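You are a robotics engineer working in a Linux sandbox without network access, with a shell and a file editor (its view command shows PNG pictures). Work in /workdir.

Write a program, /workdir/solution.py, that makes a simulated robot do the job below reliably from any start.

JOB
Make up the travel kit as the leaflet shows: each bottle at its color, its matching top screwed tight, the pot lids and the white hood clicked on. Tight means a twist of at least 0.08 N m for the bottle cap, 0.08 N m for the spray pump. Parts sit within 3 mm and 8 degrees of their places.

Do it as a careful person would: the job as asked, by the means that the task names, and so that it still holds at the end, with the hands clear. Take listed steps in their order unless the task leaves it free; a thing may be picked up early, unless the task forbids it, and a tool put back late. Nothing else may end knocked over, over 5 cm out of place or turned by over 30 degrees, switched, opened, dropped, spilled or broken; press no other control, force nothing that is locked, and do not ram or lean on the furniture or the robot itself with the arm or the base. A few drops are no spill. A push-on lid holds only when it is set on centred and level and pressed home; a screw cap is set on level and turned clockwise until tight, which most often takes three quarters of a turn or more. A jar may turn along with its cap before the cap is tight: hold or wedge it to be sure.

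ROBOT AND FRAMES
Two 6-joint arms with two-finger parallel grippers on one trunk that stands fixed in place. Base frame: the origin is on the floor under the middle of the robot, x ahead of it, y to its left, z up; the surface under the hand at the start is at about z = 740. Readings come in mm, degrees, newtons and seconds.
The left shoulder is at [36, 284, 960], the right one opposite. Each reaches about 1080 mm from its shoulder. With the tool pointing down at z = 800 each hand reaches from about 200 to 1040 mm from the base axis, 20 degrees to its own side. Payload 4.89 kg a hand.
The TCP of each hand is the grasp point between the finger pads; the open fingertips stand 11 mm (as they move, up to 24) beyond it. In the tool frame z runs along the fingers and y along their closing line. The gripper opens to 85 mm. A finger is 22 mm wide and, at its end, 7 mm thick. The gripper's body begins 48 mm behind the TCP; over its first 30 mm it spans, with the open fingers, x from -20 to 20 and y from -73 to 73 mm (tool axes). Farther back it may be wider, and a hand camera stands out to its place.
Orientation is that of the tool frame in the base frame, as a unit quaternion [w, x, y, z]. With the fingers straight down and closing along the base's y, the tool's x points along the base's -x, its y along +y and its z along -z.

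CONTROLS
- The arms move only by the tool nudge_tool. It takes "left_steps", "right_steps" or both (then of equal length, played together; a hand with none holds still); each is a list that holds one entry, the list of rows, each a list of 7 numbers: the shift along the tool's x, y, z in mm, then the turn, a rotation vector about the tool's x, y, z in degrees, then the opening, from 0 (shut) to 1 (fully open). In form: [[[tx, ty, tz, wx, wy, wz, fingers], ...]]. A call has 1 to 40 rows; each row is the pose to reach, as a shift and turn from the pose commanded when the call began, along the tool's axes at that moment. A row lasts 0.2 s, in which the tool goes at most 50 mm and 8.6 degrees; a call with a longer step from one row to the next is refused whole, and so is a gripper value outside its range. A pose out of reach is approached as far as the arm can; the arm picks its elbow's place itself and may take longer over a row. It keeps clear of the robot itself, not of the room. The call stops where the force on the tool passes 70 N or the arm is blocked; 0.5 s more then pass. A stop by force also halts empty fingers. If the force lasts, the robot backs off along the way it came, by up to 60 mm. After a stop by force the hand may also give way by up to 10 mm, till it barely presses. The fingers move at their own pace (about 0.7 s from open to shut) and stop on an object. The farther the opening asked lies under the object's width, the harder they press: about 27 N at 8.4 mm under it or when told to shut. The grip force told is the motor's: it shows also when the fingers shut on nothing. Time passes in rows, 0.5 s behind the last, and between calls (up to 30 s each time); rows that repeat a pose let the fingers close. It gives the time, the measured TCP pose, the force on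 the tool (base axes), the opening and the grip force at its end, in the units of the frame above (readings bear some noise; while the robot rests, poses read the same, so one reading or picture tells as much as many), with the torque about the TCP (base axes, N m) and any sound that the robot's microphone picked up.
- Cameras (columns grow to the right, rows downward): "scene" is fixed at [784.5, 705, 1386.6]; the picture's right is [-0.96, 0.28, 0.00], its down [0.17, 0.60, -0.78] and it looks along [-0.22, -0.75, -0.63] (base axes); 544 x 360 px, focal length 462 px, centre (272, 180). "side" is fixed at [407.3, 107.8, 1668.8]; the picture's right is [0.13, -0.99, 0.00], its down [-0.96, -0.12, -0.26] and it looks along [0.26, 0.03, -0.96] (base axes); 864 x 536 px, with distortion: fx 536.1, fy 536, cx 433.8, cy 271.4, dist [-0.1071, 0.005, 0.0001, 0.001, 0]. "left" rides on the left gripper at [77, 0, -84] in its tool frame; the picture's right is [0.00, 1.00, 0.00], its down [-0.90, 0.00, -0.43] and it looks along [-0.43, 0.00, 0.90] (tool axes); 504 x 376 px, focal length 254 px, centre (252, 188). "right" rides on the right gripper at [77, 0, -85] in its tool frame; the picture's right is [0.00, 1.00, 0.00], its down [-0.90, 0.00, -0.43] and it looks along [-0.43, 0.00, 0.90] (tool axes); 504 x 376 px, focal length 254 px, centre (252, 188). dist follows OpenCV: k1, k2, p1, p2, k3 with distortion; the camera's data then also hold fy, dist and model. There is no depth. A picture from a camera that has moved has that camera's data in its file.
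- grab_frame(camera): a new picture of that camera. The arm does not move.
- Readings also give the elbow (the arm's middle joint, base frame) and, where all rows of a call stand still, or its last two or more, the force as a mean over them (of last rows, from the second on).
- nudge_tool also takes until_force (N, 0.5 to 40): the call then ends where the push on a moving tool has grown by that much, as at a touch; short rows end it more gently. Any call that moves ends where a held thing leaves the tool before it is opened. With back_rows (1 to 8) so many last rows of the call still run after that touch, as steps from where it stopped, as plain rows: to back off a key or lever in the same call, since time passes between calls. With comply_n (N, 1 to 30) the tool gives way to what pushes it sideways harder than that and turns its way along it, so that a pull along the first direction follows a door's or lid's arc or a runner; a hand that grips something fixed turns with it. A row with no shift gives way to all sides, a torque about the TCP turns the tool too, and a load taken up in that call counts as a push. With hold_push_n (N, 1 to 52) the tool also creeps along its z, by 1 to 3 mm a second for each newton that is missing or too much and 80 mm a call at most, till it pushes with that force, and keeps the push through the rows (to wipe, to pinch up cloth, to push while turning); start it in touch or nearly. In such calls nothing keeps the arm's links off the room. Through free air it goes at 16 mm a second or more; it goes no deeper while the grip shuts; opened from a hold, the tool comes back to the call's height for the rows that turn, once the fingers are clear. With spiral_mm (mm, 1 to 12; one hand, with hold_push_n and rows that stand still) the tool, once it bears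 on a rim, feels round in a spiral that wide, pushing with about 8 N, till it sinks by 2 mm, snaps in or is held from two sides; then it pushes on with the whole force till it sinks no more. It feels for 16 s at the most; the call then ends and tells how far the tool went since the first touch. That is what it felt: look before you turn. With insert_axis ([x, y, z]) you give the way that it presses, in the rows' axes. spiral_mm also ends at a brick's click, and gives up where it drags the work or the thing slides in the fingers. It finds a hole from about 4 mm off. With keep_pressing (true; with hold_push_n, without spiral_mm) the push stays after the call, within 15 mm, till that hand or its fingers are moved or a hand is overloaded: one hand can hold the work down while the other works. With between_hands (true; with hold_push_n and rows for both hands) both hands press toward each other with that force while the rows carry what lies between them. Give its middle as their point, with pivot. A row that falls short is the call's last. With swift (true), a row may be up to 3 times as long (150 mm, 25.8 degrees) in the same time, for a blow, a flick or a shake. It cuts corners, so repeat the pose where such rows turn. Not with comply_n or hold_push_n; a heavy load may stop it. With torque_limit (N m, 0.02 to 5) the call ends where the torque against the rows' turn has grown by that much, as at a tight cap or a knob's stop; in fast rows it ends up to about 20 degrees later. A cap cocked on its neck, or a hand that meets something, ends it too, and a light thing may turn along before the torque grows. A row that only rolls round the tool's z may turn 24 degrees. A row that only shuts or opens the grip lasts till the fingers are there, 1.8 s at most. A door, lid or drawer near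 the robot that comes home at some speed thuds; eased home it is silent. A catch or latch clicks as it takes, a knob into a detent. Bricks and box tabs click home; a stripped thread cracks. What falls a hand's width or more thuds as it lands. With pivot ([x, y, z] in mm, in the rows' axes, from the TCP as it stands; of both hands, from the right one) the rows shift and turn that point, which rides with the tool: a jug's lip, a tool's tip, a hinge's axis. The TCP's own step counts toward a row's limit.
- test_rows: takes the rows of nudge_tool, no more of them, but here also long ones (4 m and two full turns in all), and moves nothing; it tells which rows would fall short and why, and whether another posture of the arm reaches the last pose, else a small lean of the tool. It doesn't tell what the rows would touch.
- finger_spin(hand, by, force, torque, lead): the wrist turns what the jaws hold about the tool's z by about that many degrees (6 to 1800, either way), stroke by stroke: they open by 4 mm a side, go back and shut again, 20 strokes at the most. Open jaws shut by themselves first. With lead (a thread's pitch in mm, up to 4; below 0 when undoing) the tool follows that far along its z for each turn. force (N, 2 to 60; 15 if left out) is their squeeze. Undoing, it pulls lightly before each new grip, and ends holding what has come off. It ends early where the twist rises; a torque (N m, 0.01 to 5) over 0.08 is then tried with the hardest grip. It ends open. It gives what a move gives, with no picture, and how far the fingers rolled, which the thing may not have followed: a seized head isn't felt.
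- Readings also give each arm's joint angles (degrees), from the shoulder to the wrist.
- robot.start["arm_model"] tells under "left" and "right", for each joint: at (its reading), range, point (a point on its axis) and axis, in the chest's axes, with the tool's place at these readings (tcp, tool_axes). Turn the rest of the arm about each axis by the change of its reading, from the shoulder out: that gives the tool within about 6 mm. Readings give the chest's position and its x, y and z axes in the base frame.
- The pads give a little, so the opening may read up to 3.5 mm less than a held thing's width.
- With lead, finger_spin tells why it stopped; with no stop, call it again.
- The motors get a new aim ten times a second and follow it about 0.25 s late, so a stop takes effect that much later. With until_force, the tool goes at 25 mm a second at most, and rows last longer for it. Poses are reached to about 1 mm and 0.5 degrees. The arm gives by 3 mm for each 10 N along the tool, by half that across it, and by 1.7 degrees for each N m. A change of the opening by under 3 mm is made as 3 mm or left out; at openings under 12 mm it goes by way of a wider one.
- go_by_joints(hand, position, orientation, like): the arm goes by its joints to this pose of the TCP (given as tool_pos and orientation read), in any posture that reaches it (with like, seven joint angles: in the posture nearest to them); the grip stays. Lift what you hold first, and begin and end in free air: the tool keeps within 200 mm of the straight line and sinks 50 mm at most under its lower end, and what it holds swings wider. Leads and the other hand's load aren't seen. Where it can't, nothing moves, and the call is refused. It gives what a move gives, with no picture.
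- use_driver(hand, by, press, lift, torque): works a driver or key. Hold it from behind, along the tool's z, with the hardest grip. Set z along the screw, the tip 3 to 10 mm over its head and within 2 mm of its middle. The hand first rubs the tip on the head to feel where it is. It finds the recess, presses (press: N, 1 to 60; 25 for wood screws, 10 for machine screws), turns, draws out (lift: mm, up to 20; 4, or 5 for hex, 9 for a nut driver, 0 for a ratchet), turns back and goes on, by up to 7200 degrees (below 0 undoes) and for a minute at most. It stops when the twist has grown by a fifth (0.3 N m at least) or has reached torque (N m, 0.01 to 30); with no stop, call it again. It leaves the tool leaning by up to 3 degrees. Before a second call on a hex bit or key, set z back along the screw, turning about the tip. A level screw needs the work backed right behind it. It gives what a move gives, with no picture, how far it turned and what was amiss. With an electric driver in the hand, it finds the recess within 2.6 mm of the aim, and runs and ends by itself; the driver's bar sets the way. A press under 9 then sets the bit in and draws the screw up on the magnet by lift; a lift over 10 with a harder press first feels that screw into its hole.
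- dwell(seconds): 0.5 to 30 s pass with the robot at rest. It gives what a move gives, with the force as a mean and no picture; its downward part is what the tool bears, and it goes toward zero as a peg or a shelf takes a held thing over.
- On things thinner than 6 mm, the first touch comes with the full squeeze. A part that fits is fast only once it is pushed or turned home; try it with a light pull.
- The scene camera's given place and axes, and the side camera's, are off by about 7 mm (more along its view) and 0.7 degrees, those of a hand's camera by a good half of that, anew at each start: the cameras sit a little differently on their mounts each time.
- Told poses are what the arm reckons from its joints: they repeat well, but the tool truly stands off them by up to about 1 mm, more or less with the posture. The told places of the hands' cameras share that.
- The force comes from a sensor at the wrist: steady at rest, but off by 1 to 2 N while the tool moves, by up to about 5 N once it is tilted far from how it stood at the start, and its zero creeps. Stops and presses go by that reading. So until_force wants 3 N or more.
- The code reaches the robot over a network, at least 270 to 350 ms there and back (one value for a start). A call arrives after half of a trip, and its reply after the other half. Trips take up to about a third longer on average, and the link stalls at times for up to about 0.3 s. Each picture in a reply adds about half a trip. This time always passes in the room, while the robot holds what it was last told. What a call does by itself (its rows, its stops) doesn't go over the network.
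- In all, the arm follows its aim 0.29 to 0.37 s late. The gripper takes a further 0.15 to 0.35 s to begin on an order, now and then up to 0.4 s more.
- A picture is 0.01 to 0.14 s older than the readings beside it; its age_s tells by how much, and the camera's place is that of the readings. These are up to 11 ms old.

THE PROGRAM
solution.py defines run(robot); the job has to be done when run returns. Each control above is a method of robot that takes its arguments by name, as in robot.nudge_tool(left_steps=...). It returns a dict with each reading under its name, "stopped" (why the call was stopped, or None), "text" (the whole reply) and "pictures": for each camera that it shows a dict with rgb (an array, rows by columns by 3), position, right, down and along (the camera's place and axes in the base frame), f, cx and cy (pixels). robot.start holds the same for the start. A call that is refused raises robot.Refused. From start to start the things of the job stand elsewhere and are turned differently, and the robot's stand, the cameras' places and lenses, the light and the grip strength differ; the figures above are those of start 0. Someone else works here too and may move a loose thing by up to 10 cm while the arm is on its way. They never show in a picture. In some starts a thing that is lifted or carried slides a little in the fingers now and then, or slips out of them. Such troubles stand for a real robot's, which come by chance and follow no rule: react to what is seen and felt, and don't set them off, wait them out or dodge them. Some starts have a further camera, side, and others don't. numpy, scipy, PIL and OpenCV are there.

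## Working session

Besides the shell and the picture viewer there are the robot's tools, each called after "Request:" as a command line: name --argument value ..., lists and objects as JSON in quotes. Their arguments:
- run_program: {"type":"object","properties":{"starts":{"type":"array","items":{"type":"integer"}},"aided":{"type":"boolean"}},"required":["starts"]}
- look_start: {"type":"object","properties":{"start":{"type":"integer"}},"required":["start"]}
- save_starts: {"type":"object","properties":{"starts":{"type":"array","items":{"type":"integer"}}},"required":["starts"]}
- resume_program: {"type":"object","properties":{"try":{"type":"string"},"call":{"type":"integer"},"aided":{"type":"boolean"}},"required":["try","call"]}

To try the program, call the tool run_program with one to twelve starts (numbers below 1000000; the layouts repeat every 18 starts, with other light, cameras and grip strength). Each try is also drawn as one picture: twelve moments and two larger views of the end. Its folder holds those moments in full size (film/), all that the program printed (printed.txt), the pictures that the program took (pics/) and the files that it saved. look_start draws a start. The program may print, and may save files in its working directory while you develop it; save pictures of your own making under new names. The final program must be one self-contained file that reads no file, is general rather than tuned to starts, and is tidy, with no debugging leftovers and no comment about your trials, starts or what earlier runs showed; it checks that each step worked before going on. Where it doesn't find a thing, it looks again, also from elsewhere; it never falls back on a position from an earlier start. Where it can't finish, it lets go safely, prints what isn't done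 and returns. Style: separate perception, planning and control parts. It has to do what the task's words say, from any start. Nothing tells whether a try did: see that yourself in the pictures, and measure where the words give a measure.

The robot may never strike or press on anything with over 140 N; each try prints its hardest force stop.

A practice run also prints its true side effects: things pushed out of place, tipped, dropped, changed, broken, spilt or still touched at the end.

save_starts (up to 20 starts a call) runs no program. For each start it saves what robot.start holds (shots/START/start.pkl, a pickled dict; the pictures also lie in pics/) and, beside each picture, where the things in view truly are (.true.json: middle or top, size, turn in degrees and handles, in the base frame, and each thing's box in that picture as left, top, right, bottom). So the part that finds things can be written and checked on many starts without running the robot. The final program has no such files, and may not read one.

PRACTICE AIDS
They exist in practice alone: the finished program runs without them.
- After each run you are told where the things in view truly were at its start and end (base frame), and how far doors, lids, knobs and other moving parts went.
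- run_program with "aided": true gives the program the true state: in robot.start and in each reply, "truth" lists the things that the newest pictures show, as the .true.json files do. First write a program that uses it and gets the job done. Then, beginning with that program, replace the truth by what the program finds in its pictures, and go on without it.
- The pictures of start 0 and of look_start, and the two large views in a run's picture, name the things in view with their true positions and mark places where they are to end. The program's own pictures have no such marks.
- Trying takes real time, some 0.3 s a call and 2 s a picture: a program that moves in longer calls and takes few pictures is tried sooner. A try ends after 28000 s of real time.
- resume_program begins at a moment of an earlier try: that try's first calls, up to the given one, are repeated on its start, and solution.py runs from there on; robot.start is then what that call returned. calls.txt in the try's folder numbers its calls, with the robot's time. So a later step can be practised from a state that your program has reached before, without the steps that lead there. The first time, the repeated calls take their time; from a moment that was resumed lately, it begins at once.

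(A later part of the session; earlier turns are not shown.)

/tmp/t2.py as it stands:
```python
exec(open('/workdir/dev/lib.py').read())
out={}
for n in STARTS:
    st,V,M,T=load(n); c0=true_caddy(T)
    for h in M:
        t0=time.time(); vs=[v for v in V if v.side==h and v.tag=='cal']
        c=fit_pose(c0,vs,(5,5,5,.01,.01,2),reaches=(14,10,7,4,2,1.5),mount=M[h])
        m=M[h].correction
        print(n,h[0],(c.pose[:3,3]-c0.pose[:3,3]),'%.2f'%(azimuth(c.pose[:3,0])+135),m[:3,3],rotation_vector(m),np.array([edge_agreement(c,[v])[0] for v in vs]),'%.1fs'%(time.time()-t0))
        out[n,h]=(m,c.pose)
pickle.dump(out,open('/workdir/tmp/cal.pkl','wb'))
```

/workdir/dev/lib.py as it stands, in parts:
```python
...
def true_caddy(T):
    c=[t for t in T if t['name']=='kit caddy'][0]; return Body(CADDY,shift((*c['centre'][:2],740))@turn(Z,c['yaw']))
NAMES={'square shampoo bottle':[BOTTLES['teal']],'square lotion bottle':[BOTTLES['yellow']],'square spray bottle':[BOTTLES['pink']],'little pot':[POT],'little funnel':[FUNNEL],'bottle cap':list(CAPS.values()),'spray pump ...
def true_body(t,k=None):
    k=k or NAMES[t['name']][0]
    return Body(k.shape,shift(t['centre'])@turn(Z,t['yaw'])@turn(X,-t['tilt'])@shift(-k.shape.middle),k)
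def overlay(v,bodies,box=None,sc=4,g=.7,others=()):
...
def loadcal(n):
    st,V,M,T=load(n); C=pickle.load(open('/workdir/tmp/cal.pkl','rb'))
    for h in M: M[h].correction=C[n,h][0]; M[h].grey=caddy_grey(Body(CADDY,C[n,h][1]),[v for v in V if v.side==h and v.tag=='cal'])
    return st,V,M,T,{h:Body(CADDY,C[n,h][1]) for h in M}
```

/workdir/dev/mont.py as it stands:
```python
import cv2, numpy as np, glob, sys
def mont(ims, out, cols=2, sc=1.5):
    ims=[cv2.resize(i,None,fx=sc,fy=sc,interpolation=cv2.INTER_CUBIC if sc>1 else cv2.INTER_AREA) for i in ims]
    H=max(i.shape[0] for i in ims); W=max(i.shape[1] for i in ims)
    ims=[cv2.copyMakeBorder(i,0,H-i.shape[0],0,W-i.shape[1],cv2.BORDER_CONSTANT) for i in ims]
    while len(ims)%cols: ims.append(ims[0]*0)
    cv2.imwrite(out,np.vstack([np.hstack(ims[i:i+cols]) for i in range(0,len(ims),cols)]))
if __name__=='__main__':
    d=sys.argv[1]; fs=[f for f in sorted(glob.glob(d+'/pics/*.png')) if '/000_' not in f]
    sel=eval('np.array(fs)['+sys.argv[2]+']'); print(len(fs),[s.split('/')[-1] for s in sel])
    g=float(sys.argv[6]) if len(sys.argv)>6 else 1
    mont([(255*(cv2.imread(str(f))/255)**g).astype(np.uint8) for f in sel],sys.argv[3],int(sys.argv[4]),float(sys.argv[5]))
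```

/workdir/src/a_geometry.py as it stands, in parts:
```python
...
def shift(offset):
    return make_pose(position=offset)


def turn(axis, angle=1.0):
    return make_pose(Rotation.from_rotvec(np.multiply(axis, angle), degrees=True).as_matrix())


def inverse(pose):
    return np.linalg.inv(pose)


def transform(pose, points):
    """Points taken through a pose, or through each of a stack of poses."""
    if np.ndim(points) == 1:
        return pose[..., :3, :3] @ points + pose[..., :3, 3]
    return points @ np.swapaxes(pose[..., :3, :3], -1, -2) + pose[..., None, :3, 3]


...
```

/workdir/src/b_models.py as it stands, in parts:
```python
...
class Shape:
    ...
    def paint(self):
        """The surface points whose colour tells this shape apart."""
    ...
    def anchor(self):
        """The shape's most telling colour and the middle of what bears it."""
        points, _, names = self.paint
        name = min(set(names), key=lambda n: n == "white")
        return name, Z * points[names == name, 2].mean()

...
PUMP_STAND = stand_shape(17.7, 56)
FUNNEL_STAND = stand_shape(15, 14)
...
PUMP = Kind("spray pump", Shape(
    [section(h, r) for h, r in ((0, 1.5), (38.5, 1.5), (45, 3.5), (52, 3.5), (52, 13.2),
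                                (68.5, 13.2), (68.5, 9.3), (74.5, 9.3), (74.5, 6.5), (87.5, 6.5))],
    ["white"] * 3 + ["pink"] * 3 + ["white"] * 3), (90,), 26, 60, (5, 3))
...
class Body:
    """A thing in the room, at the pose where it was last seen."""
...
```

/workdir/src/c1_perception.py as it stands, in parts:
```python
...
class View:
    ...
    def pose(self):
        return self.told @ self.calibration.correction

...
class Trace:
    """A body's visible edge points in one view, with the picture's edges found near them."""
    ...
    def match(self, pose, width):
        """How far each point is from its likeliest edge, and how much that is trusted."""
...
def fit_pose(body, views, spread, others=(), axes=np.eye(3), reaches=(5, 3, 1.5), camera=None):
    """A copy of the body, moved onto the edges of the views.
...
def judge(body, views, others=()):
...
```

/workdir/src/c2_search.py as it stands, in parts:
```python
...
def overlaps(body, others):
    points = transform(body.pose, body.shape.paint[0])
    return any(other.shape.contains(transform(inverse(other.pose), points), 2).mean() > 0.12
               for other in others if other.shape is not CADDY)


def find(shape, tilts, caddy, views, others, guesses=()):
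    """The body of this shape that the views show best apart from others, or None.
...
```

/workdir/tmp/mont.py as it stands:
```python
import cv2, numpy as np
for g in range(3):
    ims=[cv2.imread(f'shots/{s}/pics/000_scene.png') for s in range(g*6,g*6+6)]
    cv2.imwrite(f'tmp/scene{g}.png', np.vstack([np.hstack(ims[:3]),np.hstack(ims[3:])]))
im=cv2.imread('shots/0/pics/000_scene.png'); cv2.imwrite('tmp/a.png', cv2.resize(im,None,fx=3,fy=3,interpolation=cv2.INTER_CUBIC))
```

```bash
cd /workdir && cat > /tmp/t6.py <<'E'
exec(open('/workdir/dev/lib.py').read())
from scipy.optimize import least_squares
for n in (18,20,24,27,28,29):
    st,V,M,T,C=loadcal(n); c0=true_caddy(T); B=[true_body(t) for t in T if t['name'] in NAMES]
    for h in M:
        vs=[v for v in V if v.side==h]; c=C[h]; obs=[]
        for v in vs:
            if Trace(c,v,B,1).share<.5: continue
            f=fit_pose(c,[v],(3,3,3,1,1,1),B,reaches=(4,2,1.5)); t=Trace(f,v,B,1.5); miss,tr=t.match(f.pose,.8)
            obs.append((v,t.points,t.pixels+t.normals*miss[:,None],t.normals,np.sqrt(tr)))
        def res(x,mask):
            x=x*mask; P=shift(x[:3])@c0.pose@turn(Z,x[3]); m=shift(x[4:7])@turn(x[7:10]); out=[]
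            for v,p,q,nr,w in obs:
                d=transform(inverse(v.told@m)@P,p); fl=d[:,:2]/d[:,2:]; fl=fl*(1+x[13]/100*np.sum(fl**2,1,keepdims=True))
                out.append(w*np.sum((fl*v.focal*(1+x[10]/100)+v.centre+x[11:13]-q)*nr,1))
            return np.concatenate(out+[x*1e-3])
        for mask in ([1]*10+[0]*4,[1]*11+[0]*3,[1]*14):
            mask=np.array(mask); r=least_squares(res,np.zeros(14),args=(mask,),loss='soft_l1',f_scale=.3)
            print(n,h[0],len(obs),'f',vs[0].focal,'%.3f'%r.fun.std(),(r.x*mask)[:4],(r.x*mask)[4:7].round(1),(r.x*mask)[7:10],(r.x*mask)[10:])
E
python3 /tmp/t6.py
```

```text
18 l 9 f 254.2 0.283 [-0.56  0.77  0.03  0.  ] [-0.3 -1.  -3.1] [ 0.12 -0.    0.41] [0. 0. 0. 0.]
18 l 9 f 254.2 0.278 [-0.56  0.77 -0.11  0.  ] [-0.3 -1.3 -4.6] [ 0.04 -0.01  0.41] [0.68 0.   0.   0.  ]
18 l 9 f 254.2 0.274 [-0.54  0.76 -0.11  0.01] [-0.  -1.7 -3.2] [0.21 0.02 0.4 ] [ 0.17  0.39 -1.17  0.  ]
18 r 7 f 254.2 0.348 [-0.46  0.88  0.01 -0.04] [-1.8  5.  -4.4] [ 0.16 -0.25  0.55] [0. 0. 0. 0.]
18 r 7 f 254.2 0.348 [-0.46  0.88  0.02 -0.04] [-1.7  5.  -4.3] [ 0.16 -0.26  0.56] [-0.06  0.    0.    0.  ]
18 r 7 f 254.2 0.345 [-0.46  0.88  0.03 -0.04] [-1.2  4.9 -3.7] [ 0.15 -0.39  0.52] [-0.15 -0.05 -0.11 -0.7 ]
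20 l 9 f 254.2 0.295 [ 0.05  1.13 -0.18  0.  ] [-2.5  2.2  2.8] [0.03 0.24 0.05] [0. 0. 0. 0.]
20 l 9 f 254.2 0.283 [ 0.06  1.12 -0.35 -0.  ] [-2.5  1.7  0.9] [-0.08  0.24  0.05] [0.86 0.   0.   0.  ]
20 l 9 f 254.2 0.283 [ 0.06  1.12 -0.38 -0.  ] [-2.5  1.6  0.7] [-0.09  0.26  0.05] [ 1.04  0.11 -0.06 -0.21]
20 r 7 f 254.2 0.331 [ 0.45  0.22 -0.1  -0.05] [-5.8 -1.5  3.1] [ 0.32 -0.34  0.42] [0. 0. 0. 0.]
20 r 7 f 254.2 0.332 [ 0.44  0.22 -0.11 -0.04] [-5.8 -1.6  2.9] [ 0.31 -0.32  0.41] [0.11 0.   0.   0.  ]
20 r 7 f 254.2 0.325 [ 0.43  0.23 -0.11 -0.04] [-5.  -1.5  2.7] [ 0.21 -0.46  0.37] [ 0.34  0.33  0.5  -0.77]
24 l 9 f 254.2 0.305 [-0.41  2.24 -1.22  0.05] [-3.   1.9 -1.5] [-0.42  0.07  0.05] [0. 0. 0. 0.]
24 l 9 f 254.2 0.277 [-0.38  2.23 -1.42  0.05] [-3.   1.2 -4.5] [-0.58  0.07  0.05] [1.36 0.   0.   0.  ]
24 l 9 f 254.2 0.277 [-0.4   2.24 -1.44  0.05] [-3.   1.4 -6. ] [-0.78  0.08  0.05] [ 2.06  0.11  1.19 -0.27]
24 r 7 f 254.2 0.313 [-0.5   1.42 -0.47 -0.08] [ 3.1 -1.4 -3.4] [ 0.11  0.11 -0.22] [0. 0. 0. 0.]
24 r 7 f 254.2 0.311 [-0.49  1.42 -0.43 -0.09] [ 3.2 -1.3 -2.9] [ 0.13  0.08 -0.22] [-0.26  0.    0.    0.  ]
24 r 7 f 254.2 0.306 [-0.5   1.4  -0.39 -0.06] [ 3.7 -2.  -0.7] [ 0.38 -0.01 -0.28] [-1.05  0.19 -1.89 -0.43]
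27 l 9 f 254.2 0.298 [ 0.07  0.25 -0.64  0.04] [  1.6  -1.  -12.4] [ 0.32 -0.17  0.03] [0. 0. 0. 0.]
27 l 9 f 254.2 0.292 [ 0.08  0.25 -0.86  0.04] [  1.6  -1.4 -14.2] [ 0.22 -0.18  0.03] [0.85 0.   0.   0.  ]
27 l 9 f 254.2 0.287 [ 0.09  0.23 -0.87  0.04] [  2.1  -1.7 -13. ] [ 0.37 -0.11  0.01] [ 0.44  0.89 -1.03 -0.08]
27 r 7 f 254.2 0.324 [ 0.81 -0.43 -0.21 -0.1 ] [-3.9 -1.6  5.9] [ 0.04  0.09 -0.03] [0. 0. 0. 0.]
27 r 7 f 254.2 0.320 [ 0.8  -0.43 -0.33 -0.07] [-4.2 -2.1  4.1] [-0.07  0.18 -0.05] [0.94 0.   0.   0.  ]
27 r 7 f 254.2 0.315 [ 0.78 -0.43 -0.33 -0.06] [-3.5 -2.2  4. ] [-0.14  0.1  -0.09] [ 1.13  0.48  0.25 -0.66]
28 l 9 f 254.2 0.302 [-1.52 -0.1  -0.73 -0.01] [-6.4 -0.5 -3.6] [ 0.07  0.08 -0.32] [0. 0. 0. 0.]
28 l 9 f 254.2 0.289 [-1.52 -0.12 -0.98 -0.01] [-6.4 -1.2 -6. ] [-0.07  0.09 -0.32] [1.13 0.   0.   0.  ]
28 l 9 f 254.2 0.289 [-1.53 -0.11 -0.99 -0.01] [-6.1 -1.1 -6.3] [-0.12  0.13 -0.33] [ 1.29  0.48  0.28 -0.09]
28 r 7 f 254.2 0.302 [-0.36  0.67  0.22 -0.04] [ 2.9 -1.   4.8] [-0.5  -0.18 -0.35] [0. 0. 0. 0.]
28 r 7 f 254.2 0.303 [-0.37  0.67  0.18 -0.03] [ 2.8 -1.1  4.1] [-0.54 -0.15 -0.35] [0.33 0.   0.   0.  ]
28 r 7 f 254.2 0.298 [-0.38  0.67  0.2  -0.03] [ 3.3 -1.2  4.3] [-0.58 -0.24 -0.38] [ 0.37  0.19  0.06 -0.57]
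29 l 9 f 254.2 0.336 [-1.39  0.85 -1.29 -0.04] [ 1.8  6.1 -1.7] [ 0.26  0.2  -0.55] [0. 0. 0. 0.]
29 l 9 f 254.2 0.325 [-1.38  0.83 -1.37 -0.05] [ 1.8  5.8 -3.6] [ 0.16  0.2  -0.55] [0.84 0.   0.   0.  ]
29 l 9 f 254.2 0.324 [-1.38  0.84 -1.42 -0.04] [ 2.2  5.9 -4.6] [ 0.01  0.26 -0.57] [ 1.34  0.68  0.88 -0.25]
29 r 7 f 254.2 0.297 [-1.46  0.77  0.14 -0.04] [  0.3   2.1 -11.4] [ 0.38  0.12 -0.14] [0. 0. 0. 0.]
29 r 7 f 254.2 0.292 [-1.45  0.77  0.21 -0.07] [ 0.7  2.4 -9.8] [ 0.45  0.04 -0.12] [-0.74  0.    0.    0.  ]
29 r 7 f 254.2 0.291 [-1.45  0.77  0.22 -0.09] [ 0.7  2.4 -9.4] [ 0.44 -0.13 -0.12] [-0.82 -0.72  0.14 -0.53]
```

```bash
cd /workdir && sed -i "s/if v.side==h and v.tag=='cal'\]/if v.side==h]/" /tmp/t2.py && sed -i "s/c=fit_pose(c0,vs,(5,5,5,.01,.01,2),reaches=(14,10,7,4,2,1.5),mount=M\[h\])/c=fit_pose(c0,vs,(5,5,5,.01,.01,2),reaches=(14,10,7,4,2,1.5),camera=M[h])/" /tmp/t2.py && python3 /tmp/t2.py | cut -c1-34 | awk '{printf "%s | ", $0; if (NR%4==0) print ""}'
python3 - <<'E'
s=open('/workdir/src/c2_search.py').read()
def rep(a,b):
    global s
    assert a in s,a
    s=s.replace(a,b)
rep('''    points = transform(body.pose, body.shape.paint[0])
''','''    points, _, names = body.shape.paint
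    points = transform(body.pose, points[names == body.shape.anchor[0]])
''')
open('/workdir/src/c2_search.py','w').write(s)
E
export OMP_NUM_THREADS=1; (python3 /tmp/t5.py 21 23 > tmp/d1.txt 2>&1 &); python3 /tmp/t5.py 24 27 28 29; cat tmp/d1.txt
```

```text
24  tray [-302.   19.] 0.72/0.94 1s| tall [199.  51.] 0.52/0.82 5s| short [-205.  -35.] 0.60/0.85 4s| tle 1.3 0.53/0.68 3s| yle 1.8 0.51/0.87 4s| ple 1.6 0.49/0.85 3s| fel 1.3 0.68/0.97| pid 2.5 0.72/0.98| pid 2.3 0.66/0.98| tap 2.3 0.61/0.94| yap 1.6 0.61/0.92| spray pump NONE| pot 1.8 0.72/0.87| pot 2.0 0.57/0.88| hod 2.8 0.59/0.95| 26s
27  tray [-302.   18.] 0.82/0.95 1s| tall [198.  51.] 0.67/0.99 5s| short [-206.  -35.] 0.52/0.78 4s| tle 1.3 0.46/0.60| yle BAD t0 3.0 0.54/0.88 3s| ple 2.3 0.52/0.87 3s| fel 1.2 0.62/0.95| pid 1.9 0.72/0.99| pid 2.2 0.63/0.97| tap 1.7 0.69/0.95| yap 1.9 0.73/0.95| smp 1.5 0.70/0.89 2s| pot 2.3 0.63/0.87| pot 2.1 0.58/0.85| hod 1.3 0.68/0.97| 25s
28  tray [-303.   19.] 0.73/0.94 1s| tall [198.  51.] 0.56/0.98 4s| short [-205.  -35.] 0.58/0.72 4s| tle 1.4 0.47/0.74 2s| yle 1.4 0.51/0.82 3s| ple 1.0 0.50/0.92 4s| fel 1.5 0.67/0.99| pid 1.4 0.74/0.98| pid 2.0 0.71/0.99| tap 1.7 0.79/0.95| yap 1.3 0.70/0.90| smp 2.0 0.68/0.93 2s| pot 1.3 0.63/0.95| pot 1.6 0.60/0.93| hod 2.5 0.66/0.91| 24s
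29  tray [-303.   21.] 0.67/0.96 1s| tall [198.  51.] 0.52/0.84 4s| short NONE| tle 1.7 0.51/0.83 3s| yle 1.5 0.59/0.90| ple 1.7 0.48/0.89 3s| fel 1.8 0.66/0.98| pid 2.4 0.77/0.98| pid 2.4 0.70/0.98| tap 2.0 0.76/0.95| yap 2.3 0.78/0.94| spray pump NONE| pot 1.8 0.70/0.95| pot 1.5 0.55/0.88 15s| hod 2.8 0.69/0.94| 34s
21  tray [-304.   22.] 0.64/0.95 1s| tall [199.  51.] 0.67/0.84 4s| short [-205.  -34.] 0.75/0.92 4s| tle 1.9 0.63/0.76| yle 0.8 0.65/0.89| ple 0.7 0.64/0.92| fel 1.3 0.72/0.98| pid 0.5 0.86/0.99| pid 0.6 0.80/0.99| tap 1.0 0.84/0.97| yap 1.0 0.88/0.96| spray pump NONE| pot 0.5 0.75/0.86| pot 0.6 0.73/0.83| hod 0.3 0.83/0.98| 19s
23  tray [-303.   19.] 0.83/0.94 1s| tall [198.  51.] 0.59/0.87 4s| short [-205.  -35.] 0.58/0.80 4s| tle 1.2 0.56/0.84 2s| yle 1.3 0.53/0.85 3s| ple 1.2 0.54/0.89 3s| fel 1.2 0.65/0.96| pid 2.1 0.79/0.99| pid 2.1 0.70/0.99| tap 1.6 0.74/0.99| yap 1.7 0.65/0.93| spray pump NONE| pot 0.8 0.70/0.84| pot 0.8 0.56/0.85| hod 1.4 0.69/0.92| 22sTraceback (most recent call last):
  File "/tmp/t2.py", line 9, in <module>
    print(n,h[0],(c.pose[:3,3]-c0.pose[:3,3]),'%.2f'%(azimuth(c.pose[:3,0])+135),m[:3,3],rotation_vector(m),np.array([edge_agreement(c,[v])[0] for v in vs]),'%.1fs'%(time.time()-t0))
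                                                                                                                      ^^^^^^^^^^^^^^
NameError: name 'edge_agreement' is not defined
```

```bash
cd /workdir && sed -i "s/edge_agreement(c,\[v\])\[0\]/judge(c,[v]).edges/" /tmp/t2.py && python3 /tmp/t2.py | cut -c1-32 | awk '{printf "%s | ", $0; if (NR%4==0) print ""}'; echo
cat > /tmp/t7.py <<'E'
exec(open('/workdir/dev/lib.py').read())
ims=[]
for n in (24,29,23):
    st,V,M,T,C=loadcal(n); c=C['left']; vs=[v for v in V if v.side=='left']
    s=fit_pose(Body(PUMP_STAND,c.pose@shift((198,51,0))),vs,ON_TABLE); p=Body(PUMP.shape,s.pose@shift(Z*4))
    f=fit_pose(p,vs,ON_TABLE,[s]); print(n,judge(f,vs,[s,c]),f.centre-p.centre,[round(Trace(f,v,[s],1).share,2) for v in V])
    v=max(V,key=lambda v:Trace(f,v,[s],1).share); ims.append(overlay(v,[f,s],(f.centre,60,400)))
    s=fit_pose(Body(FUNNEL_STAND,c.pose@shift((-205,-34.5,0))),vs,ON_TABLE); print(judge(s,vs,[c]))
    ims.append(overlay(vs[-1],[s],(s.centre,40,400)))
mont(ims,'/workdir/tmp/a.png',6,.8)
E
python3 /tmp/t7.py
```

```text
18 l [-0.61  0.79  0.03] 0.02 [- | 18 r [-0.44  0.85 -0.  ] -0.03 [ | 19 l [-0.64  0.53 -0.79] 0.01 [2 | 19 r [0.21 0.64 0.23] -0.10 [-3. | 
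20 l [ 0.01  1.11 -0.2 ] 0.00 [- | 20 r [ 0.41  0.2  -0.16] -0.05 [ | 21 l [ 0.08 -0.4   0.22] 0.03 [- | 21 r [ 1.08 -1.35  0.63] -0.16 [ | 
23 l [-0.79  0.87 -0.44] -0.01 [ | 23 r [-0.35  0.61  1.01] -0.15 [ | 24 l [-0.48  2.23 -1.09] 0.07 [- | 24 r [-0.46  1.43 -0.52] -0.13 [ | 
25 l [-0.59  0.15 -0.26] 0.02 [- | 25 r [-1.77 -0.13  0.1 ] 0.06 [2 | 26 l [-0.33  0.23 -0.35] -0.12 [ | 26 r [-0.15  0.18 -0.76] -0.10 [ | 
27 l [ 0.1   0.24 -0.72] 0.05 [  | 27 r [ 0.75 -0.41 -0.21] -0.08 [ | 28 l [-1.54 -0.14 -0.72] -0.02 [ | 28 r [-0.39  0.68  0.2 ] -0.06 [ | 
29 l [-1.36  0.84 -1.32] -0.04 [ | 29 r [-1.45  0.73  0.03] -0.03 [ | 
24 Verdict(edges=np.float64(0.69382361472139), colour=np.float64(0.947424642110275), seen=np.float64(1.6667907636142656), evidence=np.float64(92.84417399698724)) [ 0.01 -0.3  -0.  ] [np.float64(0.09), np.float64(0.4), np.float64(0.0), np.float64(0.0), np.float64(0.02), np.float64(0.57), np.float64(0.12), np.float64(0.38), np.float64(0.52), np.float64(0.0), np.float64(0.05), np.float64(0.05), np.float64(0.56), np.float64(0.2), np.float64(0.0), np.float64(0.0), np.float64(0.0)]
Verdict(edges=np.float64(0.7225488778884707), colour=np.float64(0.8677114022500587), seen=np.float64(4.176449393357769), evidence=np.float64(96.48340922677025))
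29 Verdict(edges=np.float64(0.7213409640680204), colour=np.float64(0.9451440494751262), seen=np.float64(1.4143182263751715), evidence=np.float64(83.75155693391993)) [-0.02 -0.5   0.02] [np.float64(0.18), np.float64(0.54), np.float64(0.0), np.float64(0.05), np.float64(0.06), np.float64(0.48), np.float64(0.22), np.float64(0.25), np.float64(0.37), np.float64(0.0), np.float64(0.03), np.float64(0.0), np.float64(0.57), np.float64(0.22), np.float64(0.0), np.float64(0.0), np.float64(0.0)]
Verdict(edges=np.float64(0.5023549692662459), colour=np.float64(0.5114959703389564), seen=np.float64(4.767258642313209), evidence=np.float64(37.4128422054737))
23 Verdict(edges=np.float64(0.701922958985946), colour=np.float64(0.9695206296737077), seen=np.float64(0.9434035238504512), evidence=np.float64(53.47215636648227)) [-0.19 -0.28  0.01] [np.float64(0.07), np.float64(0.37), np.float64(0.0), np.float64(0.0), np.float64(0.0), np.float64(0.58), np.float64(0.1), np.float64(0.06), np.float64(0.37), np.float64(0.0), np.float64(0.0), np.float64(0.0), np.float64(0.58), np.float64(0.17), np.float64(0.0), np.float64(0.0), np.float64(0.0)]
Verdict(edges=np.float64(0.705728745814747), colour=np.float64(0.8128354414736659), seen=np.float64(5.026573077695938), evidence=np.float64(106.96195782448117))
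```

View /workdir/tmp/a.png

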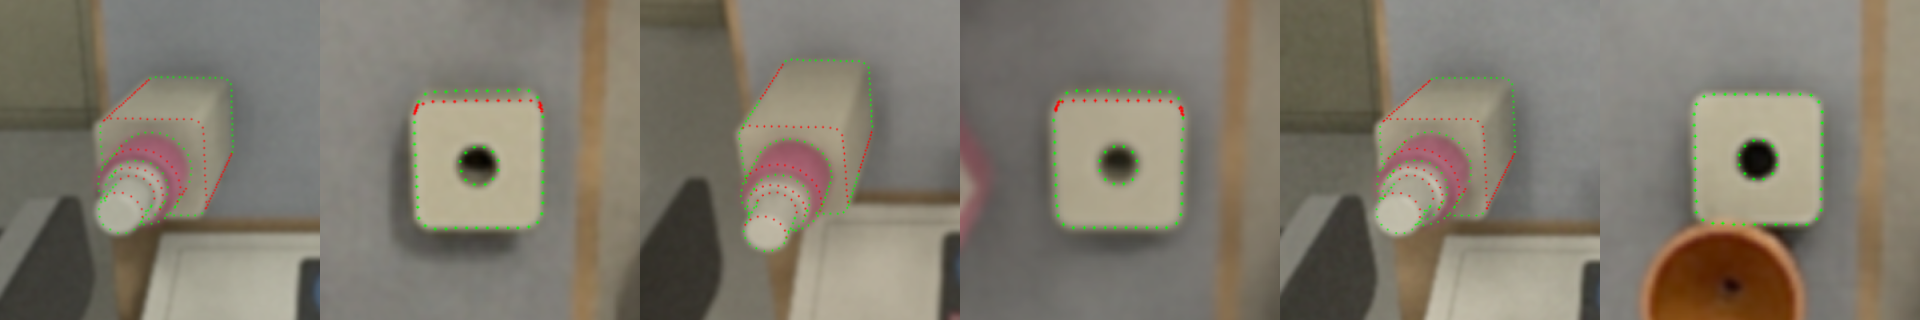

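```bash
cd /workdir && cat > /tmp/t7.py <<'E'
exec(open('/workdir/dev/lib.py').read())
st,V,M,T,C=loadcal(24); c=C['left']; vs=[v for v in V if v.side=='left']
s=find(PUMP_STAND,(0,),c,vs,[]); print(s.tilt,transform(inverse(c.pose),s.pose[:3,3]))
E
python3 /tmp/t7.py
```

```text
179.98390530354172 [197.92  50.75  56.  ]
```

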